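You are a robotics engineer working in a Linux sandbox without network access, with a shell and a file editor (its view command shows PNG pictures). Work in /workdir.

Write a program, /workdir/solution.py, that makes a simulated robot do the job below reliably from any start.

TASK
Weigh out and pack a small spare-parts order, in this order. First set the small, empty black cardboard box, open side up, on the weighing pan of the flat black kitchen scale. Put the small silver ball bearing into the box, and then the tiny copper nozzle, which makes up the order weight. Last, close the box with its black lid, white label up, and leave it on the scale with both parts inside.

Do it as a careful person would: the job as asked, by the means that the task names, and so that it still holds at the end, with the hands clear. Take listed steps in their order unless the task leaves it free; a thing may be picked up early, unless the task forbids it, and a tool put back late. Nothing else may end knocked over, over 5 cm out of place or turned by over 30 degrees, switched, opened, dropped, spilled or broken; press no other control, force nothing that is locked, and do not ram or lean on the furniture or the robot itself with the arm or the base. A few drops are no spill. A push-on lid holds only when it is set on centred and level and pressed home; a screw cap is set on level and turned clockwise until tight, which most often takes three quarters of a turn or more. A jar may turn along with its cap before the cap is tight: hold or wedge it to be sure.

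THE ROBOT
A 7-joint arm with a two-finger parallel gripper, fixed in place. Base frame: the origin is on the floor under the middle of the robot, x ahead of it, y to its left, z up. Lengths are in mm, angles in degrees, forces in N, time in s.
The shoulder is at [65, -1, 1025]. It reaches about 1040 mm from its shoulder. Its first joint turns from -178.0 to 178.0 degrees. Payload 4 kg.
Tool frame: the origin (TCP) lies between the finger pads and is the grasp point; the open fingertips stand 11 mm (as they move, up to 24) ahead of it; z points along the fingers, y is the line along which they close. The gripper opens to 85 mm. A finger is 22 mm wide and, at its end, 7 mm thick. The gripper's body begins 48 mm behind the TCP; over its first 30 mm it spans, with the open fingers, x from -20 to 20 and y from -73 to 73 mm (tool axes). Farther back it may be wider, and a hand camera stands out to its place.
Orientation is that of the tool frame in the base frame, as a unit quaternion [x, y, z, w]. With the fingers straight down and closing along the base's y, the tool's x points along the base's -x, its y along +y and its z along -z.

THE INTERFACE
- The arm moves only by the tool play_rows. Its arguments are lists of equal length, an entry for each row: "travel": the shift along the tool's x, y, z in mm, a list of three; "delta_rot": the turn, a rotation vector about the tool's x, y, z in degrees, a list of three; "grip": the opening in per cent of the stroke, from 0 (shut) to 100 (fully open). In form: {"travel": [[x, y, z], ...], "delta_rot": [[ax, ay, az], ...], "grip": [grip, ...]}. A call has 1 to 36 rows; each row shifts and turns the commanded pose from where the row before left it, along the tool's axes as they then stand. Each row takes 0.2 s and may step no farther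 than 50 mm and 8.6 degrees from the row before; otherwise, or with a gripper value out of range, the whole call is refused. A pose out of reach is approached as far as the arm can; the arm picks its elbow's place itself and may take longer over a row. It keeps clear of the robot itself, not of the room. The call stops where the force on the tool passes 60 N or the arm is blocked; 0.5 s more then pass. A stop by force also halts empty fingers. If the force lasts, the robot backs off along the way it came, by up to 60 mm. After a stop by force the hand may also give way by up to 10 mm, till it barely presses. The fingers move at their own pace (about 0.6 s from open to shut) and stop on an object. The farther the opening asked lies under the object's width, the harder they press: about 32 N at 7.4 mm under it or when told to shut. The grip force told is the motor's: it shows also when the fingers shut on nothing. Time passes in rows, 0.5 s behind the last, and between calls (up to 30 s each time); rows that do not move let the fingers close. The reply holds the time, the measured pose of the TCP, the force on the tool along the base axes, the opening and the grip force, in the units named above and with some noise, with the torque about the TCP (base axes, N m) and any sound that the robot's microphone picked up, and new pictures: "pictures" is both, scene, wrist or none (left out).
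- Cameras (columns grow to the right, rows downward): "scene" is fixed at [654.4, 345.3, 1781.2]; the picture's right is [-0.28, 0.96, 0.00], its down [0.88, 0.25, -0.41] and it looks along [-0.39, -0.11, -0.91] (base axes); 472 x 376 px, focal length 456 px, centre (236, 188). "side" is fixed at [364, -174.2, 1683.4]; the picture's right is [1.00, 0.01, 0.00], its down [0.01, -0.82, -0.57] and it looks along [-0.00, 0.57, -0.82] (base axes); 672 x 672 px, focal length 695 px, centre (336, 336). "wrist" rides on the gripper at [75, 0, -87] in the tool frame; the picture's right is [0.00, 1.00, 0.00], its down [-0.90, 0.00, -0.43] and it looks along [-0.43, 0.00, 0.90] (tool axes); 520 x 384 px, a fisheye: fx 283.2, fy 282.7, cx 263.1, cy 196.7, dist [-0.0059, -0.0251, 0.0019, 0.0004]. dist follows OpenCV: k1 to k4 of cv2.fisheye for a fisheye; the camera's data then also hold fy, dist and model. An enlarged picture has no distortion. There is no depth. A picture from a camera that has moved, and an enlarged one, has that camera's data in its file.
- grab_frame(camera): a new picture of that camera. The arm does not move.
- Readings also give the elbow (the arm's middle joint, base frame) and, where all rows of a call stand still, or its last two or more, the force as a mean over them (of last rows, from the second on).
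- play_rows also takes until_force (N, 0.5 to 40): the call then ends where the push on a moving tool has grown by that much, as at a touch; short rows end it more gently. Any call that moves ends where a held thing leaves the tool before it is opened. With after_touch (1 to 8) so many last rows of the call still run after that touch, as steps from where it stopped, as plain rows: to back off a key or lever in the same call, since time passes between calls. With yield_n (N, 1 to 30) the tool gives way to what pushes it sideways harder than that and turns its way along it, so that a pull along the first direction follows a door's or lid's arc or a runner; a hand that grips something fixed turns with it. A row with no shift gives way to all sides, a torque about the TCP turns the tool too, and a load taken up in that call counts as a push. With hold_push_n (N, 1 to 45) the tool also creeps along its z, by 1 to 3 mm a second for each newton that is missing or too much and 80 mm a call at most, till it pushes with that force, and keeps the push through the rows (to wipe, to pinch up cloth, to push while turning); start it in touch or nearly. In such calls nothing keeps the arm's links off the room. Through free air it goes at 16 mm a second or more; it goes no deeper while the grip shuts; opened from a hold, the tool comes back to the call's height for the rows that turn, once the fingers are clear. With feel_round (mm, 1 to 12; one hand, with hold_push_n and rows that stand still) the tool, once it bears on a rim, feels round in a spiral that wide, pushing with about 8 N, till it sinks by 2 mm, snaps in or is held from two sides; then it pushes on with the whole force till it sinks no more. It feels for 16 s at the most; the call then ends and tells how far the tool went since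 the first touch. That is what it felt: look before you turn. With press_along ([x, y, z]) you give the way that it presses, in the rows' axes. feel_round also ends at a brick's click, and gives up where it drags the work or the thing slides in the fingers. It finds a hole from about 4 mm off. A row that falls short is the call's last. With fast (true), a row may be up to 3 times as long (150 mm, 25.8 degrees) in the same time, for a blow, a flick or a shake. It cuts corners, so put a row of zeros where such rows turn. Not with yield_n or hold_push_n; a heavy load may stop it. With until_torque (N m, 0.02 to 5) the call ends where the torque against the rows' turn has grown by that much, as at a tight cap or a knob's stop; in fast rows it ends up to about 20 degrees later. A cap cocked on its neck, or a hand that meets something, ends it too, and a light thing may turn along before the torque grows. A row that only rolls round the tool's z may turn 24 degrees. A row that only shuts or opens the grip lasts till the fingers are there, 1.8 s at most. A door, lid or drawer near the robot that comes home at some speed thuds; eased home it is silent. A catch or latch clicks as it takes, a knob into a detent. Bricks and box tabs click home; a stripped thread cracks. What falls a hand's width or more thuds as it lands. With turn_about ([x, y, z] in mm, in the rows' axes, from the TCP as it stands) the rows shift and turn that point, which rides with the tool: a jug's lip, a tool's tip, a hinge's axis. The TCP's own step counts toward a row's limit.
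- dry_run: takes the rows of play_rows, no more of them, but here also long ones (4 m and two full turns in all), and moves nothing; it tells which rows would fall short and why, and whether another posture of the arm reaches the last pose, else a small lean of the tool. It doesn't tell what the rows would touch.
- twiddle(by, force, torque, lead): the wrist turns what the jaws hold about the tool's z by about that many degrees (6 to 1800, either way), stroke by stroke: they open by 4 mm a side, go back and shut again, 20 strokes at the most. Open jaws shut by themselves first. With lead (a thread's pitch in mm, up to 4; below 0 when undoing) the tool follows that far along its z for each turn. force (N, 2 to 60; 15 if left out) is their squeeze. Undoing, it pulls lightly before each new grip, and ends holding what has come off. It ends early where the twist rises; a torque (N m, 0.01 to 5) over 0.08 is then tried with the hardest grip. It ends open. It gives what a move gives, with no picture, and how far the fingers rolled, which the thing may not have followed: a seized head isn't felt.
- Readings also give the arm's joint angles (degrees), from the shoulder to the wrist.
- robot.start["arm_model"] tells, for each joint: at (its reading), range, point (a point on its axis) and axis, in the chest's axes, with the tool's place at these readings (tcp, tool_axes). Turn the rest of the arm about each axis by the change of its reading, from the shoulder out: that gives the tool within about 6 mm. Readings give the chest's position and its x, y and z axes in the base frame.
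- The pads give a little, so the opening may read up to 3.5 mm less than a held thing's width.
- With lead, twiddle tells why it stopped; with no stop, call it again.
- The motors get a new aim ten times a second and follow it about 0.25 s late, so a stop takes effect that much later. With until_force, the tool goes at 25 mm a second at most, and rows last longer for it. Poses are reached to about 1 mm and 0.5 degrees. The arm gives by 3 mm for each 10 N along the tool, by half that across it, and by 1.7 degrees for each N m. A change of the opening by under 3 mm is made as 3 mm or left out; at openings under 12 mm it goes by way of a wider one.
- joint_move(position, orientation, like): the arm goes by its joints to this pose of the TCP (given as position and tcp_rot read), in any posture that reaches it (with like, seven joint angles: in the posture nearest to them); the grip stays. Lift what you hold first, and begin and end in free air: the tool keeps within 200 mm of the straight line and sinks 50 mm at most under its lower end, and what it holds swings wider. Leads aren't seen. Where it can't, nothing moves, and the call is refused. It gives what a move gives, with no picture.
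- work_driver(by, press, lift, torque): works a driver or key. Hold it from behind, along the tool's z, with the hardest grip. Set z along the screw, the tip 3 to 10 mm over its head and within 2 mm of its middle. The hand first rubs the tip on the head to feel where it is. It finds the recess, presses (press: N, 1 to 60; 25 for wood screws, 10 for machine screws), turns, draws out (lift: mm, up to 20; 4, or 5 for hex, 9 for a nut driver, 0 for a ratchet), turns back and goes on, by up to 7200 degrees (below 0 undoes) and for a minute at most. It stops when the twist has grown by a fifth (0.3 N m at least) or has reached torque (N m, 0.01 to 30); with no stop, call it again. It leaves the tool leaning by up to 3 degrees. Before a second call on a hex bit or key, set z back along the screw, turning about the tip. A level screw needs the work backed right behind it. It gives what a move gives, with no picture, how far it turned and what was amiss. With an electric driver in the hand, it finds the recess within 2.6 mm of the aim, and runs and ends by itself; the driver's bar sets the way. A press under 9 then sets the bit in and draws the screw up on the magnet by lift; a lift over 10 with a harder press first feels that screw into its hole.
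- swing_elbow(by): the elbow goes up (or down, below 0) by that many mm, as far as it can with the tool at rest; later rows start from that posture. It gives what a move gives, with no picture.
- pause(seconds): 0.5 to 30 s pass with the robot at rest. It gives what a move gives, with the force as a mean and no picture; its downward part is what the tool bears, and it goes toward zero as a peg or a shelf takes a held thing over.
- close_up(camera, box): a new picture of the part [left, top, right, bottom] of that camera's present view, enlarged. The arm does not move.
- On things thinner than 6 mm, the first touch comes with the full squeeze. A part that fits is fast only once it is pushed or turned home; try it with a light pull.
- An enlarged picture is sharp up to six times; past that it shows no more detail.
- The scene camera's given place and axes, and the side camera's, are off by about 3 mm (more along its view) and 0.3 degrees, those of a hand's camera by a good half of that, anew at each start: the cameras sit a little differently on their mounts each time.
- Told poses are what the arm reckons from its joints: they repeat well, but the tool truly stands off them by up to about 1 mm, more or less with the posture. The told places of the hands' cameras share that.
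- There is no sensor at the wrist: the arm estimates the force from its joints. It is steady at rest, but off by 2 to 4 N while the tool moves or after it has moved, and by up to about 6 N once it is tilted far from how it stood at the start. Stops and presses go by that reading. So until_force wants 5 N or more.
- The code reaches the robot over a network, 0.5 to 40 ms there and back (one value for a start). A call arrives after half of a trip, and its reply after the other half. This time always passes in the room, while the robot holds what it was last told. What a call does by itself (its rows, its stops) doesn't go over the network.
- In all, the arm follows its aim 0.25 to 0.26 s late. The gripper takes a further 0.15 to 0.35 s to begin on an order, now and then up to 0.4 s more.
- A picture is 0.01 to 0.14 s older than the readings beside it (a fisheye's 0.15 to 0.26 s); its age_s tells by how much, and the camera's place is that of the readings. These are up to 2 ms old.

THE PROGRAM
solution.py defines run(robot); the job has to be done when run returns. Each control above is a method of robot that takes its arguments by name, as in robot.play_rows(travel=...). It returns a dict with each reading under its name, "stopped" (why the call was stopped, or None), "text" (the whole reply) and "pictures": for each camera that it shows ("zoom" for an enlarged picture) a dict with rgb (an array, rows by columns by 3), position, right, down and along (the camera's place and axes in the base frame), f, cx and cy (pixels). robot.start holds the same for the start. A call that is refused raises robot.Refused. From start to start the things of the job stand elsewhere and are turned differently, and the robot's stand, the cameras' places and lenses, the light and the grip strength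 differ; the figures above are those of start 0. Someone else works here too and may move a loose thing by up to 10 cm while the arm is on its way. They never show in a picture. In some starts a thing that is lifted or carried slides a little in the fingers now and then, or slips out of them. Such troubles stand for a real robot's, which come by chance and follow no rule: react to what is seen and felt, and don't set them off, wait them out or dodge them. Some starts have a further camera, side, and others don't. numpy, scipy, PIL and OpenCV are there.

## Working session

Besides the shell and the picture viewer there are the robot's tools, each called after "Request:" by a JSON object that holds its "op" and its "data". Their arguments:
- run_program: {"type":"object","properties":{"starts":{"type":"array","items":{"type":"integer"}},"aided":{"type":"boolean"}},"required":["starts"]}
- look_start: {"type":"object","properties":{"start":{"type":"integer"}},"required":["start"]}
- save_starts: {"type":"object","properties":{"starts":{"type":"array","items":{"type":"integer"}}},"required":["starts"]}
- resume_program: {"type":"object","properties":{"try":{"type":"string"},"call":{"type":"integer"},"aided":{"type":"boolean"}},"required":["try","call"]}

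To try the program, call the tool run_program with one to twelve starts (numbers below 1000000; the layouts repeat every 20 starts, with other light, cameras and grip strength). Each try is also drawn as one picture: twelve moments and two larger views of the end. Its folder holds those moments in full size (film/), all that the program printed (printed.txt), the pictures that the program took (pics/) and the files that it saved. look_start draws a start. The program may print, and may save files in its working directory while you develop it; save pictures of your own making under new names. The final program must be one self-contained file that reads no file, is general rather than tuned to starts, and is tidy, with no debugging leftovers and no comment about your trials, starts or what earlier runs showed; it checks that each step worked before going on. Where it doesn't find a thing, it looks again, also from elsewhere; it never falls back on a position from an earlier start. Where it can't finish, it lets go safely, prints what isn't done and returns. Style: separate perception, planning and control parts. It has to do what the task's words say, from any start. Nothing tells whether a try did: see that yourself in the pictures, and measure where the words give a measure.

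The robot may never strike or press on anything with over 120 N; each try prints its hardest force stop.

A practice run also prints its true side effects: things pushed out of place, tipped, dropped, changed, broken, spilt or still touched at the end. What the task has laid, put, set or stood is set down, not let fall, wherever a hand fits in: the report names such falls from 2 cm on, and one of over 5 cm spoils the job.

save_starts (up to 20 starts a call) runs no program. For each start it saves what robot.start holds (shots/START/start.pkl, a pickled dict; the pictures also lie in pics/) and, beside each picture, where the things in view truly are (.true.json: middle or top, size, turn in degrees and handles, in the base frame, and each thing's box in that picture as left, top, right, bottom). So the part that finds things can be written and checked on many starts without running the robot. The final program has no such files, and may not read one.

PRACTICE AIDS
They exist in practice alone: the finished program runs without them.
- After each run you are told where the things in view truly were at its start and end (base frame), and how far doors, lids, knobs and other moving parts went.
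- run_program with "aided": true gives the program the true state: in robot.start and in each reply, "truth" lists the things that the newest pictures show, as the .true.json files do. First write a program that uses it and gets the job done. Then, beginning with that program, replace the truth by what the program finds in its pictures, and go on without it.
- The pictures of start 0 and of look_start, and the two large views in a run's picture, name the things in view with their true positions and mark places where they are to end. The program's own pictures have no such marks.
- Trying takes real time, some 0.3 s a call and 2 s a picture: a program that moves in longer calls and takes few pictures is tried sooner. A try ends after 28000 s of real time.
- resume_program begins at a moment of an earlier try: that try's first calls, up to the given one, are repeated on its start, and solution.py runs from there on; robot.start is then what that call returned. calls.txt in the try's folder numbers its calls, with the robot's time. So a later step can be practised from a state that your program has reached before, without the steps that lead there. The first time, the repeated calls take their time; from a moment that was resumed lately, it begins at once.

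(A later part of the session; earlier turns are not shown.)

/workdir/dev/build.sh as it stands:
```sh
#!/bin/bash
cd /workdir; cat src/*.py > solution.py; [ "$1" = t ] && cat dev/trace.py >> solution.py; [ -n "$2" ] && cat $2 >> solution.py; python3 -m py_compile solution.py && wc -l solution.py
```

Request:
{"op": "run_program", "data": {"starts": [500,501,502,503,504,505,506,507,508,509,510,511], "aided": true}}

```text
start 500: the program ran to its end; ended at 128 s after 94 calls; force stops 0; side effects: none; picture: runs/037_start500/film.png
truly, at the start (base frame, mm): nozzle box middle [331.0, 342.0, 887.0], turned -33.0 degrees; kitchen scale pan top [409.0, 508.0, 898.0], turned -45.0 degrees; ball bearing middle [581.0, 101.0, 883.0], turned -64.0 degrees; copper nozzle middle [605.0, 152.0, 886.0], turned -85.0 degrees; nozzle box lid middle [536.0, 200.0, 886.0], turned 132.0 degrees
truly, at the end (base frame, mm): nozzle box middle [411.0, 508.0, 905.0], turned 45.0 degrees; kitchen scale pan top [409.0, 508.0, 898.0], turned -45.0 degrees; ball bearing middle [412.0, 502.0, 903.0], turned 100.0 degrees; copper nozzle middle [605.0, 152.0, 886.0], turned -85.0 degrees; nozzle box lid middle [536.0, 200.0, 886.0], turned 132.0 degrees; kitchen scale middle [396.0, 495.0, 889.0], turned -45.0 degrees; kitchen scale tare button middle [374.0, 395.0, 899.0], slid to -0.0 (shut 0.0, open 2.0); frame corner screw middle [317.0, 702.0, 902.0], turned to 0.0 degrees (shut 0.0, open 1440.0); frame corner middle [354.0, 708.0, 889.0], turned -45.0 degrees; steel parts dish middle [686.0, 495.0, 901.0], turned -45.0 degrees; orange test cube middle [664.0, 644.0, 890.0], turned 5.0 degrees; white test cube middle [705.0, 621.0, 890.0], turned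 -20.0 degrees; blue test cube middle [724.0, 580.0, 890.0], turned -45.0 degrees; glass wash jar middle [226.0, 820.0, 925.0], turned -45.0 degrees; filament dryer dial middle [476.0, 873.0, 923.0], turned to 0.0 degrees (shut 0.0, open 180.0); spares case latch middle [768.0, 301.0, 965.0], slid to 0.0 (shut 0.0, open 26.0)
truly, parts that move: kitchen scale tare button slides from 0 (shut) to 2 (open) mm: -0 at the start, -0 to -0 on the way, -0 at the end; spares case latch slides from 0 (shut) to 26 (open) mm: 0 at the start, 0 to 0 on the way, 0 at the end; spares case lid turns from 0 (shut) to 96 (open) degrees: -0 at the start, -0 to -0 on the way, -0 at the end; frame corner screw turns from 0 (shut) to 1440 (open) degrees: 0 at the start, 0 to 0 on the way, 0 at the end; filament dryer dial turns from 0 (shut) to 180 (open) degrees: 0 at the start, 0 to 0 on the way, 0 at the end; printer door turns from 0 (shut) to 100 (open) degrees: 57.1 at the start, 57.1 to 57.1 on the way, 57.1 at the end
Trying again: dropped.
Done: the box stands closed on the scale with the bearing and the nozzle in it.

start 501: the program ran to its end; ended at 126 s after 96 calls; force stops 0; side effects: none; picture: runs/037_start501/film.png
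truly, at the start (base frame, mm): nozzle box middle [477.0, 169.0, 887.0], turned -19.0 degrees; kitchen scale pan top [444.0, 472.0, 898.0], turned -45.0 degrees; ball bearing middle [622.0, 144.0, 883.0], turned -8.0 degrees; copper nozzle middle [550.0, 231.0, 886.0], turned -136.0 degrees; nozzle box lid middle [369.0, 276.0, 886.0], turned 32.0 degrees; kitchen scale tare button middle [409.0, 360.0, 899.0], slid to -0.0 (shut 0.0, open 2.0); kitchen scale middle [431.0, 460.0, 889.0], turned -45.0 degrees
truly, at the end (base frame, mm): nozzle box middle [444.0, 471.0, 905.0], turned 45.0 degrees; kitchen scale pan top [444.0, 472.0, 898.0], turned -45.0 degrees; ball bearing middle [445.0, 466.0, 903.0], turned -116.0 degrees; copper nozzle middle [550.0, 231.0, 886.0], turned -136.0 degrees; nozzle box lid middle [369.0, 276.0, 886.0], turned 32.0 degrees; kitchen scale middle [431.0, 460.0, 889.0], turned -45.0 degrees; kitchen scale tare button middle [409.0, 360.0, 899.0], slid to -0.0 (shut 0.0, open 2.0); frame corner screw middle [352.0, 666.0, 902.0], turned to 0.0 degrees (shut 0.0, open 1440.0); frame corner middle [390.0, 673.0, 889.0], turned -45.0 degrees; steel parts dish middle [721.0, 460.0, 901.0], turned -45.0 degrees; orange test cube middle [700.0, 608.0, 890.0], turned 5.0 degrees; white test cube middle [741.0, 585.0, 890.0], turned -20.0 degrees; blue test cube middle [759.0, 544.0, 890.0], turned -45.0 degrees; glass wash jar middle [262.0, 785.0, 925.0], turned -45.0 degrees; filament dryer dial middle [512.0, 837.0, 923.0], turned to 0.0 degrees (shut 0.0, open 180.0); spares case latch middle [803.0, 266.0, 965.0], slid to 0.0 (shut 0.0, open 26.0)
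truly, parts that move: kitchen scale tare button slides from 0 (shut) to 2 (open) mm: -0 at the start, -0 to -0 on the way, -0 at the end; spares case latch slides from 0 (shut) to 26 (open) mm: 0 at the start, 0 to 0 on the way, 0 at the end; spares case lid turns from 0 (shut) to 96 (open) degrees: -0 at the start, -0 to -0 on the way, -0 at the end; frame corner screw turns from 0 (shut) to 1440 (open) degrees: 0 at the start, 0 to 0 on the way, 0 at the end; filament dryer dial turns from 0 (shut) to 180 (open) degrees: 0 at the start, 0 to 0 on the way, 0 at the end
Trying again: dropped.
Done: the box stands closed on the scale with the bearing and the nozzle in it.

start 502: the program ran to its end; ended at 179 s after 145 calls; force stops 0; side effects: none; picture: runs/037_start502/film.png
truly, at the start (base frame, mm): nozzle box middle [543.0, 83.0, 887.0], turned -39.0 degrees; kitchen scale pan top [409.0, 437.0, 898.0], turned -45.0 degrees; ball bearing middle [605.0, 322.0, 883.0], turned 165.0 degrees; copper nozzle middle [245.0, 334.0, 886.0], turned -156.0 degrees; nozzle box lid middle [409.0, 164.0, 886.0], turned 74.0 degrees; kitchen scale tare button middle [374.0, 325.0, 899.0], slid to -0.0 (shut 0.0, open 2.0); kitchen scale middle [396.0, 424.0, 889.0], turned -45.0 degrees
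truly, at the end (base frame, mm): nozzle box middle [408.0, 437.0, 905.0], turned 45.0 degrees; kitchen scale pan top [409.0, 437.0, 898.0], turned -45.0 degrees; ball bearing middle [410.0, 432.0, 903.0], turned 144.0 degrees; copper nozzle middle [245.0, 334.0, 886.0], turned -156.0 degrees; nozzle box lid middle [409.0, 164.0, 886.0], turned 74.0 degrees; kitchen scale middle [396.0, 424.0, 889.0], turned -45.0 degrees; kitchen scale tare button middle [374.0, 325.0, 899.0], slid to -0.0 (shut 0.0, open 2.0); frame corner screw middle [317.0, 631.0, 902.0], turned to 0.0 degrees (shut 0.0, open 1440.0); frame corner middle [354.0, 637.0, 889.0], turned -45.0 degrees; steel parts dish middle [686.0, 424.0, 901.0], turned -45.0 degrees; orange test cube middle [665.0, 573.0, 890.0], turned 5.0 degrees; white test cube middle [706.0, 550.0, 890.0], turned -20.0 degrees; blue test cube middle [724.0, 509.0, 890.0], turned -45.0 degrees; glass wash jar middle [226.0, 750.0, 925.0], turned -45.0 degrees; filament dryer dial middle [477.0, 802.0, 923.0], turned to 0.0 degrees (shut 0.0, open 180.0); spares case latch middle [768.0, 230.0, 965.0], slid to 0.0 (shut 0.0, open 26.0)
truly, parts that move: kitchen scale tare button slides from 0 (shut) to 2 (open) mm: -0 at the start, -0 to -0 on the way, -0 at the end; spares case latch slides from 0 (shut) to 26 (open) mm: 0 at the start, 0 to 0 on the way, 0 at the end; spares case lid turns from 0 (shut) to 96 (open) degrees: -0 at the start, -0 to -0 on the way, -0 at the end; frame corner screw turns from 0 (shut) to 1440 (open) degrees: 0 at the start, 0 to 0 on the way, 0 at the end; filament dryer dial turns from 0 (shut) to 180 (open) degrees: 0 at the start, 0 to 0 on the way, 0 at the end
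Trying again: the bearing has moved.
Trying again: the thing slipped out of the fingers.
Trying again: the thing slipped out of the fingers.
Trying again: dropped.
Done: the box stands closed on the scale with the bearing and the nozzle in it.

start 503: the program ran to its end; ended at 96 s after 70 calls; force stops 0; side effects: none; picture: runs/037_start503/film.png
truly, at the start (base frame, mm): nozzle box middle [486.0, 372.0, 887.0], turned 155.0 degrees; kitchen scale pan top [444.0, 543.0, 898.0], turned -45.0 degrees; ball bearing middle [515.0, 310.0, 883.0], turned -47.0 degrees; copper nozzle middle [558.0, 501.0, 886.0], turned -29.0 degrees; nozzle box lid middle [616.0, 256.0, 886.0], turned 81.0 degrees; kitchen scale tare button middle [409.0, 431.0, 899.0], slid to -0.0 (shut 0.0, open 2.0); kitchen scale middle [431.0, 531.0, 889.0], turned -45.0 degrees
truly, at the end (base frame, mm): nozzle box middle [446.0, 543.0, 905.0], turned -135.0 degrees; kitchen scale pan top [444.0, 543.0, 898.0], turned -45.0 degrees; ball bearing middle [451.0, 539.0, 903.0], turned -122.0 degrees; copper nozzle middle [558.0, 501.0, 886.0], turned -29.0 degrees; nozzle box lid middle [616.0, 256.0, 886.0], turned 81.0 degrees; kitchen scale middle [431.0, 531.0, 889.0], turned -45.0 degrees; kitchen scale tare button middle [409.0, 431.0, 899.0], slid to -0.0 (shut 0.0, open 2.0); frame corner screw middle [352.0, 737.0, 902.0], turned to 0.0 degrees (shut 0.0, open 1440.0); frame corner middle [389.0, 744.0, 889.0], turned -45.0 degrees; steel parts dish middle [721.0, 531.0, 901.0], turned -45.0 degrees; orange test cube middle [700.0, 679.0, 890.0], turned 5.0 degrees; white test cube middle [741.0, 656.0, 890.0], turned -20.0 degrees; blue test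 cube middle [759.0, 615.0, 890.0], turned -45.0 degrees; glass wash jar middle [261.0, 856.0, 925.0], turned -45.0 degrees; filament dryer dial middle [512.0, 908.0, 923.0], turned to 0.0 degrees (shut 0.0, open 180.0); spares case latch middle [803.0, 337.0, 965.0], slid to 0.0 (shut 0.0, open 26.0)
truly, parts that move: kitchen scale tare button slides from 0 (shut) to 2 (open) mm: -0 at the start, -0 to -0 on the way, -0 at the end; spares case lid turns from 0 (shut) to 96 (open) degrees: -0 at the start, -0 to -0 on the way, -0 at the end; spares case latch slides from 0 (shut) to 26 (open) mm: 0 at the start, 0 to 0 on the way, 0 at the end; frame corner screw turns from 0 (shut) to 1440 (open) degrees: 0 at the start, 0 to 0 on the way, 0 at the end; filament dryer dial turns from 0 (shut) to 180 (open) degrees: 0 at the start, 0 to 0 on the way, 0 at the end
Trying again: dropped.
Done: the box stands closed on the scale with the bearing and the nozzle in it.

start 504: the program ran to its end; ended at 123 s after 88 calls; force stops 0; side effects: none; picture: runs/037_start504/film.png
truly, at the start (base frame, mm): nozzle box middle [641.0, 82.0, 887.0], turned 173.0 degrees; kitchen scale pan top [444.0, 473.0, 898.0], turned -45.0 degrees; ball bearing middle [525.0, 359.0, 883.0], turned 149.0 degrees; copper nozzle middle [438.0, 284.0, 886.0], turned 18.0 degrees; nozzle box lid middle [620.0, 352.0, 886.0], turned -37.0 degrees; kitchen scale tare button middle [409.0, 360.0, 899.0], slid to -0.0 (shut 0.0, open 2.0); kitchen scale middle [431.0, 460.0, 889.0], turned -45.0 degrees; frame corner screw middle [352.0, 666.0, 902.0], turned to 0.0 degrees (shut 0.0, open 1440.0); frame corner middle [390.0, 673.0, 889.0], turned -45.0 degrees
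truly, at the end (base frame, mm): nozzle box middle [429.0, 460.0, 905.0], turned -134.0 degrees; kitchen scale pan top [444.0, 473.0, 898.0], turned -45.0 degrees; ball bearing middle [438.0, 469.0, 903.0], turned -126.0 degrees; copper nozzle middle [438.0, 284.0, 886.0], turned 18.0 degrees; nozzle box lid middle [620.0, 352.0, 886.0], turned -37.0 degrees; kitchen scale middle [431.0, 460.0, 889.0], turned -45.0 degrees; kitchen scale tare button middle [409.0, 360.0, 899.0], slid to -0.0 (shut 0.0, open 2.0); frame corner screw middle [352.0, 666.0, 902.0], turned to 0.0 degrees (shut 0.0, open 1440.0); frame corner middle [390.0, 673.0, 889.0], turned -45.0 degrees; steel parts dish middle [721.0, 460.0, 901.0], turned -45.0 degrees; orange test cube middle [700.0, 608.0, 890.0], turned 5.0 degrees; white test cube middle [741.0, 586.0, 890.0], turned -20.0 degrees; glass wash jar middle [261.0, 785.0, 925.0], turned -45.0 degrees; blue test cube middle [759.0, 545.0, 890.0], turned -45.0 degrees
truly, parts that move: kitchen scale tare button slides from 0 (shut) to 2 (open) mm: -0 at the start, -0 to -0 on the way, -0 at the end; frame corner screw turns from 0 (shut) to 1440 (open) degrees: 0 at the start, 0 to 0 on the way, 0 at the end; spares case latch slides from 0 (shut) to 26 (open) mm: 0 at the start, 0 to 0 on the way, 0 at the end; spares case lid turns from 0 (shut) to 96 (open) degrees: -0 at the start, -0 to -0 on the way, -0 at the end; filament dryer dial turns from 0 (shut) to 180 (open) degrees: 0 at the start, 0 to 0 on the way, 0 at the end
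Trying again: dropped.
Done: the box stands closed on the scale with the bearing and the nozzle in it.

start 505: the program ran to its end; ended at 134 s after 98 calls; force stops 0; side effects: none; picture: runs/037_start505/film.png
truly, at the start (base frame, mm): nozzle box middle [571.0, 445.0, 887.0], turned 61.0 degrees; kitchen scale pan top [409.0, 508.0, 898.0], turned -45.0 degrees; ball bearing middle [404.0, 312.0, 883.0], turned -51.0 degrees; copper nozzle middle [556.0, 147.0, 886.0], turned -97.0 degrees; nozzle box lid middle [477.0, 202.0, 886.0], turned 71.0 degrees; kitchen scale tare button middle [374.0, 395.0, 899.0], slid to -0.0 (shut 0.0, open 2.0); kitchen scale middle [396.0, 495.0, 889.0], turned -45.0 degrees
truly, at the end (base frame, mm): nozzle box middle [411.0, 506.0, 905.0], turned -135.0 degrees; kitchen scale pan top [409.0, 508.0, 898.0], turned -45.0 degrees; ball bearing middle [406.0, 497.0, 903.0], turned 52.0 degrees; copper nozzle middle [556.0, 147.0, 886.0], turned -97.0 degrees; nozzle box lid middle [477.0, 202.0, 886.0], turned 71.0 degrees; kitchen scale middle [396.0, 495.0, 889.0], turned -45.0 degrees; kitchen scale tare button middle [374.0, 395.0, 899.0], slid to -0.0 (shut 0.0, open 2.0); frame corner screw middle [317.0, 701.0, 902.0], turned to 0.0 degrees (shut 0.0, open 1440.0); frame corner middle [354.0, 708.0, 889.0], turned -45.0 degrees; steel parts dish middle [686.0, 495.0, 901.0], turned -45.0 degrees; orange test cube middle [665.0, 643.0, 890.0], turned 5.0 degrees; white test cube middle [706.0, 621.0, 890.0], turned -20.0 degrees; blue test cube middle [724.0, 580.0, 890.0], turned -45.0 degrees; glass wash jar middle [226.0, 820.0, 925.0], turned -45.0 degrees; spares case latch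 middle [768.0, 301.0, 965.0], slid to 0.0 (shut 0.0, open 26.0); filament dryer dial middle [477.0, 873.0, 923.0], turned to 0.0 degrees (shut 0.0, open 180.0)
truly, parts that move: kitchen scale tare button slides from 0 (shut) to 2 (open) mm: -0 at the start, -0 to -0 on the way, -0 at the end; spares case latch slides from 0 (shut) to 26 (open) mm: 0 at the start, 0 to 0 on the way, 0 at the end; spares case lid turns from 0 (shut) to 96 (open) degrees: -0 at the start, -0 to -0 on the way, -0 at the end; frame corner screw turns from 0 (shut) to 1440 (open) degrees: 0 at the start, 0 to 0 on the way, 0 at the end; filament dryer dial turns from 0 (shut) to 180 (open) degrees: 0 at the start, 0 to 0 on the way, 0 at the end
Trying again: the box has moved.
Trying again: the thing slipped out of the fingers.
Trying again: dropped.
Done: the box stands closed on the scale with the bearing and the nozzle in it.

start 506: the program ran to its end; ended at 117 s after 86 calls; force stops 0; side effects: none; picture: runs/037_start506/film.png
truly, at the start (base frame, mm): nozzle box middle [554.0, 210.0, 887.0], turned 22.0 degrees; kitchen scale pan top [409.0, 508.0, 898.0], turned -45.0 degrees; ball bearing middle [761.0, 121.0, 883.0], turned 15.0 degrees; copper nozzle middle [636.0, 207.0, 886.0], turned 133.0 degrees; nozzle box lid middle [433.0, 359.0, 886.0], turned 41.0 degrees
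truly, at the end (base frame, mm): nozzle box middle [407.0, 510.0, 905.0], turned 45.0 degrees; kitchen scale pan top [409.0, 508.0, 898.0], turned -45.0 degrees; ball bearing middle [403.0, 514.0, 903.0], turned 125.0 degrees; copper nozzle middle [636.0, 207.0, 886.0], turned 133.0 degrees; nozzle box lid middle [433.0, 359.0, 886.0], turned 41.0 degrees; kitchen scale middle [396.0, 495.0, 889.0], turned -45.0 degrees; kitchen scale tare button middle [374.0, 395.0, 899.0], slid to -0.0 (shut 0.0, open 2.0); frame corner screw middle [317.0, 702.0, 902.0], turned to 0.0 degrees (shut 0.0, open 1440.0); frame corner middle [354.0, 708.0, 889.0], turned -45.0 degrees; steel parts dish middle [686.0, 495.0, 901.0], turned -45.0 degrees; orange test cube middle [664.0, 644.0, 890.0], turned 5.0 degrees; white test cube middle [705.0, 621.0, 890.0], turned -20.0 degrees; blue test cube middle [724.0, 580.0, 890.0], turned -45.0 degrees; glass wash jar middle [226.0, 820.0, 925.0], turned -45.0 degrees; filament dryer dial middle [476.0, 873.0, 923.0], turned to 0.0 degrees (shut 0.0, open 180.0); spares case latch middle [768.0, 301.0, 965.0], slid to 0.0 (shut 0.0, open 26.0)
truly, parts that move: kitchen scale tare button slides from 0 (shut) to 2 (open) mm: -0 at the start, -0 to -0 on the way, -0 at the end; spares case latch slides from 0 (shut) to 26 (open) mm: 0 at the start, 0 to 0 on the way, 0 at the end; spares case lid turns from 0 (shut) to 96 (open) degrees: -0 at the start, -0 to -0 on the way, -0 at the end; frame corner screw turns from 0 (shut) to 1440 (open) degrees: 0 at the start, 0 to 0 on the way, 0 at the end; filament dryer dial turns from 0 (shut) to 180 (open) degrees: 0 at the start, 0 to 0 on the way, 0 at the end; printer door turns from 0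 (shut) to 100 (open) degrees: 57.1 at the start, 57.1 to 57.1 on the way, 57.1 at the end; printer menu dial turns from 0 (shut) to 240 (open) degrees: 0 at the start, 0 to 0 on the way, 0 at the end
Trying again: the thing slipped out of the fingers.
Trying again: dropped.
Done: the box stands closed on the scale with the bearing and the nozzle in it.

start 507: the program ran to its end; ended at 128 s after 97 calls; force stops 0; side effects: none; picture: runs/037_start507/film.png
truly, at the start (base frame, mm): nozzle box middle [610.0, 457.0, 887.0], turned 167.0 degrees; kitchen scale pan top [444.0, 543.0, 898.0], turned -45.0 degrees; ball bearing middle [684.0, 169.0, 883.0], turned -69.0 degrees; copper nozzle middle [624.0, 334.0, 886.0], turned 78.0 degrees; nozzle box lid middle [402.0, 313.0, 886.0], turned 7.0 degrees; kitchen scale tare button middle [409.0, 431.0, 899.0], slid to -0.0 (shut 0.0, open 2.0); kitchen scale middle [431.0, 530.0, 889.0], turned -45.0 degrees
truly, at the end (base frame, mm): nozzle box middle [442.0, 542.0, 905.0], turned -136.0 degrees; kitchen scale pan top [444.0, 543.0, 898.0], turned -45.0 degrees; ball bearing middle [443.0, 537.0, 903.0], turned -171.0 degrees; copper nozzle middle [624.0, 334.0, 886.0], turned 78.0 degrees; nozzle box lid middle [402.0, 313.0, 886.0], turned 7.0 degrees; kitchen scale middle [431.0, 530.0, 889.0], turned -45.0 degrees; kitchen scale tare button middle [409.0, 431.0, 899.0], slid to -0.0 (shut 0.0, open 2.0); frame corner screw middle [352.0, 737.0, 902.0], turned to 0.0 degrees (shut 0.0, open 1440.0); frame corner middle [390.0, 743.0, 889.0], turned -45.0 degrees; steel parts dish middle [721.0, 530.0, 901.0], turned -45.0 degrees; orange test cube middle [700.0, 679.0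, 890.0], turned 5.0 degrees; white test cube middle [741.0, 656.0, 890.0], turned -20.0 degrees; blue test cube middle [759.0, 615.0, 890.0], turned -45.0 degrees; glass wash jar middle [262.0, 856.0, 925.0], turned -45.0 degrees; filament dryer dial middle [512.0, 908.0, 923.0], turned to 0.0 degrees (shut 0.0, open 180.0); spares case latch middle [803.0, 336.0, 965.0], slid to 0.0 (shut 0.0, open 26.0)
truly, parts that move: kitchen scale tare button slides from 0 (shut) to 2 (open) mm: -0 at the start, -0 to -0 on the way, -0 at the end; spares case latch slides from 0 (shut) to 26 (open) mm: 0 at the start, 0 to 0 on the way, 0 at the end; spares case lid turns from 0 (shut) to 96 (open) degrees: -0 at the start, -0 to -0 on the way, -0 at the end; frame corner screw turns from 0 (shut) to 1440 (open) degrees: 0 at the start, 0 to 0 on the way, 0 at the end; filament dryer dial turns from 0 (shut) to 180 (open) degrees: 0 at the start, 0 to 0 on the way, 0 at the end; printer door turns from 0 (shut) to 100 (open) degrees: 57.1 at the start, 57.1 to 57.1 on the way, 57.1 at the end
Trying again: dropped.
Done: the box stands closed on the scale with the bearing and the nozzle in it.

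start 508: the program ran to its end; ended at 126 s after 96 calls; force stops 0; side effects: none; picture: runs/037_start508/film.png
truly, at the start (base frame, mm): nozzle box middle [497.0, 91.0, 887.0], turned -137.0 degrees; kitchen scale pan top [373.0, 472.0, 898.0], turned -45.0 degrees; ball bearing middle [542.0, 253.0, 883.0], turned 99.0 degrees; copper nozzle middle [568.0, 160.0, 886.0], turned 166.0 degrees; nozzle box lid middle [709.0, 127.0, 886.0], turned 150.0 degrees; kitchen scale tare button middle [339.0, 360.0, 899.0], slid to -0.0 (shut 0.0, open 2.0)
truly, at the end (base frame, mm): nozzle box middle [376.0, 471.0, 905.0], turned -135.0 degrees; kitchen scale pan top [373.0, 472.0, 898.0], turned -45.0 degrees; ball bearing middle [377.0, 466.0, 903.0], turned -70.0 degrees; copper nozzle middle [568.0, 160.0, 886.0], turned 166.0 degrees; nozzle box lid middle [709.0, 127.0, 886.0], turned 150.0 degrees; kitchen scale middle [360.0, 460.0, 889.0], turned -45.0 degrees; kitchen scale tare button middle [339.0, 360.0, 899.0], slid to -0.0 (shut 0.0, open 2.0); frame corner screw middle [281.0, 666.0, 902.0], turned to 0.0 degrees (shut 0.0, open 1440.0); frame corner middle [319.0, 673.0, 889.0], turned -45.0 degrees; steel parts dish middle [650.0, 460.0, 901.0], turned -45.0 degrees; orange test cube middle [629.0, 608.0, 890.0], turned 5.0 degrees; white test cube middle [670.0, 586.0, 890.0], turned -20.0 degrees; blue test cube middle [689.0, 545.0, 890.0], turned -45.0 degrees; glass wash jar middle [191.0, 785.0, 925.0], turned -45.0 degrees; spares case latch middle [733.0, 266.0, 965.0], slid to 0.0 (shut 0.0, open 26.0); filament dryer dial middle [441.0, 837.0, 923.0], turned to 0.0 degrees (shut 0.0, open 180.0)
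truly, parts that move: kitchen scale tare button slides from 0 (shut) to 2 (open) mm: -0 at the start, -0 to -0 on the way, -0 at the end; spares case latch slides from 0 (shut) to 26 (open) mm: 0 at the start, 0 to 0 on the way, 0 at the end; spares case lid turns from 0 (shut) to 96 (open) degrees: -0 at the start, -0 to -0 on the way, -0 at the end; frame corner screw turns from 0 (shut) to 1440 (open) degrees: 0 at the start, 0 to 0 on the way, 0 at the end; printer door turns from 0 (shut) to 100 (open) degrees: 57.1 at the start, 57.1 to 57.1 on the way, 57.1 at the end; filament dryer dial turns from 0 (shut) to 180 (open) degrees: 0 at the start, 0 to 0 on the way, 0 at the end
Trying again: dropped.
Done: the box stands closed on the scale with the bearing and the nozzle in it.

start 509: the program ran to its end; ended at 113 s after 76 calls; force stops 0; side effects: none; picture: runs/037_start509/film.png
truly, at the start (base frame, mm): nozzle box middle [579.0, 364.0, 887.0], turned -157.0 degrees; kitchen scale pan top [444.0, 472.0, 898.0], turned -45.0 degrees; ball bearing middle [702.0, 59.0, 883.0], turned -5.0 degrees; copper nozzle middle [430.0, 269.0, 886.0], turned -13.0 degrees; nozzle box lid middle [631.0, 82.0, 886.0], turned -124.0 degrees
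truly, at the end (base frame, mm): nozzle box middle [441.0, 471.0, 905.0], turned -135.0 degrees; kitchen scale pan top [444.0, 472.0, 898.0], turned -45.0 degrees; ball bearing middle [441.0, 469.0, 903.0], turned 145.0 degrees; copper nozzle middle [430.0, 269.0, 886.0], turned -13.0 degrees; nozzle box lid middle [631.0, 82.0, 886.0], turned -124.0 degrees; kitchen scale middle [431.0, 460.0, 889.0], turned -45.0 degrees; kitchen scale tare button middle [409.0, 360.0, 899.0], slid to -0.0 (shut 0.0, open 2.0); frame corner screw middle [352.0, 666.0, 902.0], turned to 0.0 degrees (shut 0.0, open 1440.0); frame corner middle [390.0, 673.0, 889.0], turned -45.0 degrees; steel parts dish middle [721.0, 460.0, 901.0], turned -45.0 degrees; orange test cube middle [700.0, 608.0, 890.0], turned 5.0 degrees; white test cube middle [741.0, 585.0, 890.0], turned -20.0 degrees; blue test cube middle [759.0, 544.0, 890.0], turned -45.0 degrees; glass wash jar middle [262.0, 785.0, 925.0], turned -45.0 degrees; filament dryer dial middle [512.0, 837.0, 923.0], turned to 0.0 degrees (shut 0.0, open 180.0); spares case latch middle [803.0, 266.0, 965.0], slid to 0.0 (shut 0.0, open 26.0)
truly, parts that move: kitchen scale tare button slides from 0 (shut) to 2 (open) mm: -0 at the start, -0 to -0 on the way, -0 at the end; spares case latch slides from 0 (shut) to 26 (open) mm: 0 at the start, 0 to 0 on the way, 0 at the end; spares case lid turns from 0 (shut) to 96 (open) degrees: -0 at the start, -0 to -0 on the way, -0 at the end; frame corner screw turns from 0 (shut) to 1440 (open) degrees: 0 at the start, 0 to 0 on the way, 0 at the end; printer door turns from 0 (shut) to 100 (open) degrees: 57.1 at the start, 57.1 to 57.1 on the way, 57.1 at the end; filament dryer dial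 turns from 0 (shut) to 180 (open) degrees: 0 at the start, 0 to 0 on the way, 0 at the end
Trying again: dropped.
Done: the box stands closed on the scale with the bearing and the nozzle in it.

start 510: the program ran to its end; ended at 126 s after 92 calls; force stops 0; side effects: none; picture: runs/037_start510/film.png
truly, at the start (base frame, mm): nozzle box middle [424.0, 234.0, 887.0], turned 158.0 degrees; kitchen scale pan top [409.0, 508.0, 898.0], turned -45.0 degrees; ball bearing middle [574.0, 137.0, 883.0], turned 143.0 degrees; copper nozzle middle [578.0, 279.0, 886.0], turned -49.0 degrees; nozzle box lid middle [346.0, 332.0, 886.0], turned 144.0 degrees; kitchen scale tare button middle [374.0, 395.0, 899.0], slid to -0.0 (shut 0.0, open 2.0)
truly, at the end (base frame, mm): nozzle box middle [408.0, 507.0, 905.0], turned -135.0 degrees; kitchen scale pan top [409.0, 508.0, 898.0], turned -45.0 degrees; ball bearing middle [405.0, 503.0, 903.0], turned -2.0 degrees; copper nozzle middle [578.0, 279.0, 886.0], turned -49.0 degrees; nozzle box lid middle [346.0, 332.0, 886.0], turned 144.0 degrees; kitchen scale middle [396.0, 495.0, 889.0], turned -45.0 degrees; kitchen scale tare button middle [374.0, 395.0, 899.0], slid to -0.0 (shut 0.0, open 2.0); frame corner screw middle [317.0, 702.0, 902.0], turned to 0.0 degrees (shut 0.0, open 1440.0); frame corner middle [354.0, 708.0, 889.0], turned -45.0 degrees; steel parts dish middle [686.0, 495.0, 901.0], turned -45.0 degrees; orange test cube middle [664.0, 644.0, 890.0], turned 5.0 degrees; white test cube middle [705.0, 621.0, 890.0], turned -20.0 degrees; blue test cube middle [724.0, 580.0, 890.0], turned -45.0 degrees; glass wash jar middle [226.0, 820.0, 925.0], turned -45.0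 degrees; filament dryer dial middle [476.0, 873.0, 923.0], turned to 0.0 degrees (shut 0.0, open 180.0); spares case latch middle [768.0, 301.0, 965.0], slid to 0.0 (shut 0.0, open 26.0)
truly, parts that move: kitchen scale tare button slides from 0 (shut) to 2 (open) mm: -0 at the start, -0 to -0 on the way, -0 at the end; spares case latch slides from 0 (shut) to 26 (open) mm: 0 at the start, 0 to 0 on the way, 0 at the end; spares case lid turns from 0 (shut) to 96 (open) degrees: -0 at the start, -0 to -0 on the way, -0 at the end; frame corner screw turns from 0 (shut) to 1440 (open) degrees: 0 at the start, 0 to 0 on the way, 0 at the end; filament dryer dial turns from 0 (shut) to 180 (open) degrees: 0 at the start, 0 to 0 on the way, 0 at the end; printer door turns from 0 (shut) to 100 (open) degrees: 57.1 at the start, 57.1 to 57.1 on the way, 57.1 at the end
Trying again: the bearing has moved.
Trying again: dropped.
Done: the box stands closed on the scale with the bearing and the nozzle in it.

start 511: the program ran to its end; ended at 123 s after 94 calls; force stops 0; side effects: none; picture: runs/037_start511/film.png
truly, at the start (base frame, mm): nozzle box middle [586.0, 282.0, 887.0], turned -180.0 degrees; kitchen scale pan top [408.0, 579.0, 898.0], turned -45.0 degrees; ball bearing middle [647.0, 316.0, 883.0], turned 146.0 degrees; copper nozzle middle [239.0, 475.0, 886.0], turned -58.0 degrees; nozzle box lid middle [635.0, 211.0, 886.0], turned -151.0 degrees; kitchen scale tare button middle [374.0, 466.0, 899.0], slid to -0.0 (shut 0.0, open 2.0); kitchen scale middle [396.0, 566.0, 889.0], turned -45.0 degrees
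truly, at the end (base frame, mm): nozzle box middle [411.0, 577.0, 905.0], turned -135.0 degrees; kitchen scale pan top [408.0, 579.0, 898.0], turned -45.0 degrees; ball bearing middle [406.0, 578.0, 903.0], turned -77.0 degrees; copper nozzle middle [239.0, 475.0, 886.0], turned -58.0 degrees; nozzle box lid middle [635.0, 211.0, 886.0], turned -151.0 degrees; kitchen scale middle [396.0, 566.0, 889.0], turned -45.0 degrees; kitchen scale tare button middle [374.0, 466.0, 899.0], slid to -0.0 (shut 0.0, open 2.0); frame corner screw middle [316.0, 772.0, 902.0], turned to 0.0 degrees (shut 0.0, open 1440.0); frame corner middle [354.0, 779.0, 889.0], turned -45.0 degrees; steel parts dish middle [686.0, 566.0, 901.0], turned -45.0 degrees; orange test cube middle [664.0, 714.0, 890.0], turned 5.0 degrees; white test cube middle [705.0, 692.0, 890.0], turned -20.0 degrees; blue test cube middle [724.0, 651.0, 890.0], turned -45.0 degrees; glass wash jar middle [226.0, 891.0, 925.0], turned -45.0 degrees; spares case latch middle [768.0, 372.0, 965.0], slid to 0.0 (shut 0.0, open 26.0); filament dryer dial middle [476.0, 943.0, 923.0], turned to 0.0 degrees (shut 0.0, open 180.0)
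truly, parts that move: kitchen scale tare button slides from 0 (shut) to 2 (open) mm: -0 at the start, -0 to -0 on the way, -0 at the end; spares case latch slides from 0 (shut) to 26 (open) mm: 0 at the start, 0 to 0 on the way, 0 at the end; spares case lid turns from 0 (shut) to 96 (open) degrees: -0 at the start, -0 to -0 on the way, -0 at the end; frame corner screw turns from 0 (shut) to 1440 (open) degrees: 0 at the start, 0 to 0 on the way, 0 at the end; filament dryer dial turns from 0 (shut) to 180 (open) degrees: 0 at the start, 0 to 0 on the way, 0 at the end
Trying again: dropped.
Done: the box stands closed on the scale with the bearing and the nozzle in it.
```

```bash
cd /workdir && for d in runs/037_*; do echo -n "$(basename $d) "; grep "DROPAT\|STATE" $d/log.txt | sed 's/STATE//; s/ box 0//; s/the bearing//; s/the nozzle.*/OK/' | tr '\n' '|' | tr -s ' ' | cut -c1-260; echo; done
```

```text
037_start500 DROPAT [-20. 12.]| [-22. 12. 18.] tilt 0 is not in the bo| [-4. -5. 5.] tilt 0 OK|

037_start501 DROPAT [24. 14.]| [23. 13. 18.] tilt 0 is not in the bo| [-3. -4. 5.] tilt 0 OK|

037_start502 DROPAT [-22. 15.]| [-22. 16. 18.] tilt 0 is not in the bo| [-2. -5. 5.] tilt 0 OK|

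037_start503 DROPAT [21. -4.]| [-1. 6. 5.] tilt 180 OK|

037_start504 DROPAT [18. 0.]| [-16. -1. 12.] tilt 43 doesn't lie flat| [-14. 0. 11.] tilt 38 doesn't lie flat| [-13. 0. 5.] tilt 0 OK|

037_start505 DROPAT [-8. 17.]| [10. 3. 5.] tilt 180 OK|

037_start506 DROPAT [22. 6.]| [0. 6. 5.] tilt 180 OK|

037_start507 DROPAT [-23. -17.]| [24. 18. 18.] tilt 0 is not in the bo| [3. 4. 5.] tilt 0 OK|

037_start508 DROPAT [-22. 12.]| [ 21. -12. 18.] tilt 0 is not in the bo| [3. 4. 5.] tilt 0 OK|

037_start509 DROPAT [21. -0.]| [-13. 1. 13.] tilt 90 doesn't lie flat| [1. 1. 5.] tilt 180 OK|

037_start510 DROPAT [19. -2.]| [-18. 2. 12.] tilt 47 doesn't lie flat| [5. 1. 5.] tilt 180 OK|

037_start511 DROPAT [23. -6.]| [-25. 6. 18.] tilt 0 is not in the bo| [ 3. -4. 5.] tilt 0 OK|
```

```bash
cd /workdir && grep -c "box has moved" runs/034_*/printed.txt; f=$(grep -l "box has moved" runs/034_*/printed.txt | head -1); d=$(dirname $f); echo $d; n=$(grep -n "RAISED Setback the box has moved" $d/log.txt | head -1 | cut -d: -f1); sed -n "$((n-26)),$((n+16))p" $d/log.txt | cut -c1-200
```

```text
runs/034_start504/printed.txt:32
runs/034_start505/printed.txt:0
runs/034_start507/printed.txt:0
runs/034_start514/printed.txt:0
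runs/034_start504sed: invalid option -- '2'
Usage: sed [OPTION]... {script-only-if-no-other-script} [input-file]...

  -n, --quiet, --silent
                 suppress automatic printing of pattern space
      --debug
                 annotate program execution
  -e script, --expression=script
                 add the script to the commands to be executed
  -f script-file, --file=script-file
                 add the contents of script-file to the commands to be executed
  --follow-symlinks
                 follow symlinks when processing in place
  -i[SUFFIX], --in-place[=SUFFIX]
                 edit files in place (makes backup if SUFFIX supplied)
  -l N, --line-length=N
                 specify the desired line-wrap length for the 'l' command
  --posix
                 disable all GNU extensions.
  -E, -r, --regexp-extended
                 use extended regular expressions in the script
                 (for portability use POSIX -E).
  -s, --separate
                 consider files as separate rather than as a single,
                 continuous long stream.
      --sandbox
                 operate in sandbox mode (disable e/r/w commands).
  -u, --unbuffered
                 load minimal amounts of data from the input files and flush
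                 the output buffers more often
  -z, --null-data
                 separate lines by NUL characters
      --help     display this help and exit
      --version  output version information and exit

If no -e, --expression, -f, or --file option is given, then the first
non-option argument is taken as the sed script to interpret.  All
remaining arguments are names of input files; if no input files are
specified, then the standard input is read.

GNU sed home page: <https://www.gnu.org/software/sed/>.
General help using GNU software: <https://www.gnu.org/gethelp/>.
```

```bash
cd /workdir && d=runs/034_start504; uniq -c $d/printed.txt | tail -12; n=$(grep -n "^bring_to_box.*False" $d/log.txt | head -1 | cut -d: -f1); echo $n; grep -n "has moved" $d/log.txt | head -3 | cut -c1-150; sed -n "$((n-16)),$((n+8))p" $d/log.txt | cut -c1-190
```

```text
      1 Trying again: dropped.
      1 Trying again: the bearing stands on edge and is first laid flat.
      1 While putting it aside: the thing slipped out of the fingers.
      1 Trying again: the bearing stands on edge and is first laid flat.
      1 While putting it aside: the thing slipped out of the fingers.
      1 Trying again: the fingers missed the bearing.
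      1 Trying again: the fingers met something on the way to the bearing.
     32 Trying again: the box has moved.
      1 Not done: the nozzle is not in the box, and the box is open (too many setbacks).
219
plan_grip(bearing [447.5 464.9 899.5 y0.0 t0.0] arr(2717, 3) 897.23 () False ([451.7 458.7 932.5 y121.0 t0.0],[454.1 467.3 925.5 y30.0 t0.0])) -> grip[-3.0 5.2 26.3 y120.0 t0.0]w22.0 0.1s TR
   #130 play_ n13 [444.7 470.6 968.7 y120.3 t0.2] w34.3/0.0 F[-0.7, 0.2, 1.4] j3=-31.4 j4=52.6 t153.2  
confirm( bearing V50 [447.5 464.9 899.5 y0.0 t0.0]) -> [449.6 465.8 901.1 y0.0 t0.3] 0.0s TRUE [448.0, 465.0, 903.0] y-173.0 t0 foot900.0
   #132 play_ n3 [445.9 471.3 947.2 y120.3 t0.3] w34.3/0.1 F[0.0, -0.7, 1.2] j3=-31.1 j4=54.8 t154.4  
   #133 play_ n2 [446.9 471.7 947.2 y120.3 t0.3] w34.3/0.0 F[0.5, -1.0, 0.8] j3=-31.0 j4=54.5 t155.3  
   #134 play_ n2 [446.8 470.7 947.9 y119.7 t0.3] w34.3/0.0 F[0.2, -2.3, 1.3] j3=-31.2 j4=55.1 t156.2  
   #135 play_ n5 [447.0 470.7 927.5 y119.7 t0.3] w34.3/0.0 F[-2.3, -0.1, 2.0] j3=-30.9 j4=57.3 t157.7  
confirm( bearing V51 [449.6 465.8 901.1 y0.0 t0.0]) -> [448.2 465.4 899.2 y0.0 t0.3] 0.0s TRUE [448.0, 465.0, 903.0] y-173.0 t0 foot900.0
   #137 play_ n2 [445.3 470.3 926.5 y119.7 t0.3] w34.3/0.1 F[-2.9, 1.2, 1.0] j3=-30.9 j4=57.9 t158.7  
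   #138 play_ n2 [445.5 470.5 925.4 y119.7 t0.3] w34.3/0.2 F[-3.0, -0.1, 1.8] j3=-30.9 j4=58.0 t159.6  
   #139 play_ n1 [445.3 471.0 925.5 y120.1 t0.1] w23.8/24.9 F[-1.9, 0.1, 3.7] j3=-30.8 j4=57.8 t165.1  
pick( bearing) -> None 0.4s TRUE [449.0, 466.0, 904.0] y-174.0 t0 foot900.0
plan_drop(bearing grip[-3.0 5.2 26.3 y120.0 t0.0]w22.0 [455.1 476.8 897.2 y29.0 t0.0] ()) -> [451.7 476.7 932.0 y119.0 t0.0] 0.0s TRUE [449.0, 466.0, 904.0] y-174.0 t0 foot900.0
   #140 play_ n3 [445.1 470.3 947.4 y120.1 t0.1] w23.8/24.5 F[-2.1, -0.1, -2.1] j3=-31.0 j4=55.3 t166.2  
   #141 play_ n4 [483.9 424.3 947.3 y119.1 t0.1] w23.8/25.0 F[-2.3, -0.8, -1.8] j3=-32.7 j4=57.7 t167.5  
confirm( box V52 [455.1 476.8 899.2 y29.0 t0.0] 30) -> None 1.1s TRUE [497.0, 432.0, 927.0] y-152.0 t1 foot919.0
bring_to_box( plan) -> False 1.1s TRUE [497.0, 432.0, 927.0] y-152.0 t1 foot919.0
   #143 play_ n2 [483.7 424.7 949.4 y119.1 t0.1] w23.8/24.9 F[-3.2, -0.1, 0.1] j3=-32.7 j4=57.5 t169.6  
plan_detour([486.6 420.  923.2] [328.  584.  923.2]  arr(551, 551)) -> [343.2 503.5 923.2] 0.0s
   #144 play_ n7 [340.0 509.0 949.3 y119.1 t0.1] w23.8/24.3 F[0.5, -0.4, 0.5] j3=-32.4 j4=63.1 t171.7  
   #145 play_ n9 [330.5 589.0 949.3 y59.8 t0.1] w23.8/24.4 F[-0.1, -1.0, 1.0] j3=-17.9 j4=40.4 t174.0  
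   #146 play_ n4 [331.1 589.3 916.1 y59.8 t0.3] w23.8/24.8 F[-2.5, 0.3, 1.2] j3=-17.7 j4=45.0 t175.3  
   #147 play_ n13 [330.5 589.9 907.5 y59.9 t0.1] w23.8/24.6 F[-0.3, -0.6, 2.1] j3=-17.6 j4=45.8 t177.9 stopped in row 11: the force on the tool changed b 
   #148 play_ n2 [330.5 589.8 907.8 y59.9 t0.1] w23.8/24.8 F[-0.4, -0.6, 1.8] j3=-17.6 j4=45.8 t178.8  
   #149 play_ n1 [330.5 589.8 907.7 y59.9 t0.1] w35.6/0.1 F[-0.4, -0.6, 1.3] j3=-17.6 j4=45.8 t179.9  
```

```bash
cd /workdir && d=runs/034_start504; tail -42 $d/log.txt | grep -v "^   #" | cut -c1-200; grep "DROP\|  then" $d/log.txt | sed -n '5,12p'
```

```text
glimpse( bearing V941) -> None 0.4s TRUE [452.0, 483.0, 903.0] y19.0 t0 foot900.0
glimpse( bearing V942) -> None 0.4s TRUE [452.0, 483.0, 903.0] y19.0 t0 foot900.0
glimpse( bearing V943) -> None 0.4s TRUE [452.0, 483.0, 903.0] y19.0 t0 foot900.0
glimpse( bearing V944) -> None 0.3s TRUE [452.0, 483.0, 903.0] y19.0 t0 foot900.0
glimpse( bearing V945) -> None 0.3s TRUE [452.0, 483.0, 903.0] y19.0 t0 foot900.0
glimpse( bearing V946) -> None 0.3s TRUE [452.0, 483.0, 903.0] y19.0 t0 foot900.0
find( bearing V947 [443.2 472.6 896.2] 16 True) -> 0.77[454.8 486.0 906.5 y-5.7 t35.0] 0.3s TRUE [452.0, 483.0, 903.0] y19.0 t0 foot900.0
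find( bearing V948 [454.8 486.  906.5] 12) -> 1.00[451.9 483.9 899.2 y0.0 t3.7] 0.0s TRUE [452.0, 483.0, 903.0] y19.0 t0 foot900.0
locate( bearing) -> ([451.9 483.9 899.2 y0.0 t3.7],V947) 3.8s TRUE [452.0, 483.0, 903.0] y19.0 t0 foot900.0
plan_grip(bearing [451.9 483.9 899.2 y0.0 t0.0] arr(2686, 3) 896.17 () False ([451.7 458.7 932.5 y121.0 t0.0],[454.1 467.3 925.5 y30.0 t0.0])) -> grip[0.0 0.0 26.3 y135.0 t0.0]w22.0 0.1s TRUE [452.0, 
confirm( bearing V949 [451.9 483.9 899.2 y0.0 t0.0]) -> [451.5 483.5 899.5 y-0.0 t0.2] 0.0s TRUE [452.0, 483.0, 903.0] y19.0 t0 foot900.0
confirm( bearing V950 [451.5 483.5 899.5 y0.0 t0.0]) -> [451.5 483.2 899.5 y0.0 t0.2] 0.0s TRUE [452.0, 483.0, 903.0] y19.0 t0 foot900.0
pick( bearing) -> None 4.1s TRUE [452.0, 482.0, 904.0] y20.0 t0 foot900.0
plan_drop(bearing grip[0.0 0.0 26.3 y135.0 t0.0]w22.0 [443.6 472.3 896.9 y44.7 t0.0] ()) -> [444.7 467.0 931.7 y134.7 t0.0] 0.0s TRUE [452.0, 482.0, 904.0] y20.0 t0 foot900.0
confirm( box V951 [443.6 472.3 899.5 y44.7 t0.0] 30) -> None 1.4s TRUE [481.0, 414.0, 927.0] y45.0 t1 foot919.0
bring_to_box( plan) -> False 1.4s TRUE [481.0, 414.0, 927.0] y45.0 t1 foot919.0
plan_detour([489.3 426.1 923.5] [304.  604.  923.5]  arr(551, 551)) -> [328.4 518.2 923.5] 0.0s
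put_aside() -> None 0.2s
let_go() -> None 0.2s
let_go() -> None 0.0s
PEAK_MB 1137 CPU 540
  then 1 [11.  6.  5.] tilt 0 box 0 seen in
  then 1 [ 14.   6. -13.] tilt 0 box 0 seen in
  then 1 [14.  7.  5.] tilt 0 box 0 seen in
  then 1 [ 14.   6. -13.] tilt 0 box 0 seen in
  then 1 [14.  6.  5.] tilt 0 box 0 seen in
  then 1 [ 14.   6. -13.] tilt 0 box 0 seen in
  then 1 [13.  5.  5.] tilt 0 box 0 seen in
  then 1 [ 13.   4. -13.] tilt 0 box 0 seen in
```

```bash
cd /workdir && rm -rf runs/034_start505 runs/034_start507 runs/034_start514 runs/034_start504; df -h /workdir | tail -1; dev/build.sh t; awk 'length>120' src/*.py | wc -l; python3 -m pyflakes --version 2>/dev/null
```

```text
/dev/vda        252G  6.8G   75G   9% /
1499 solution.py
0
```

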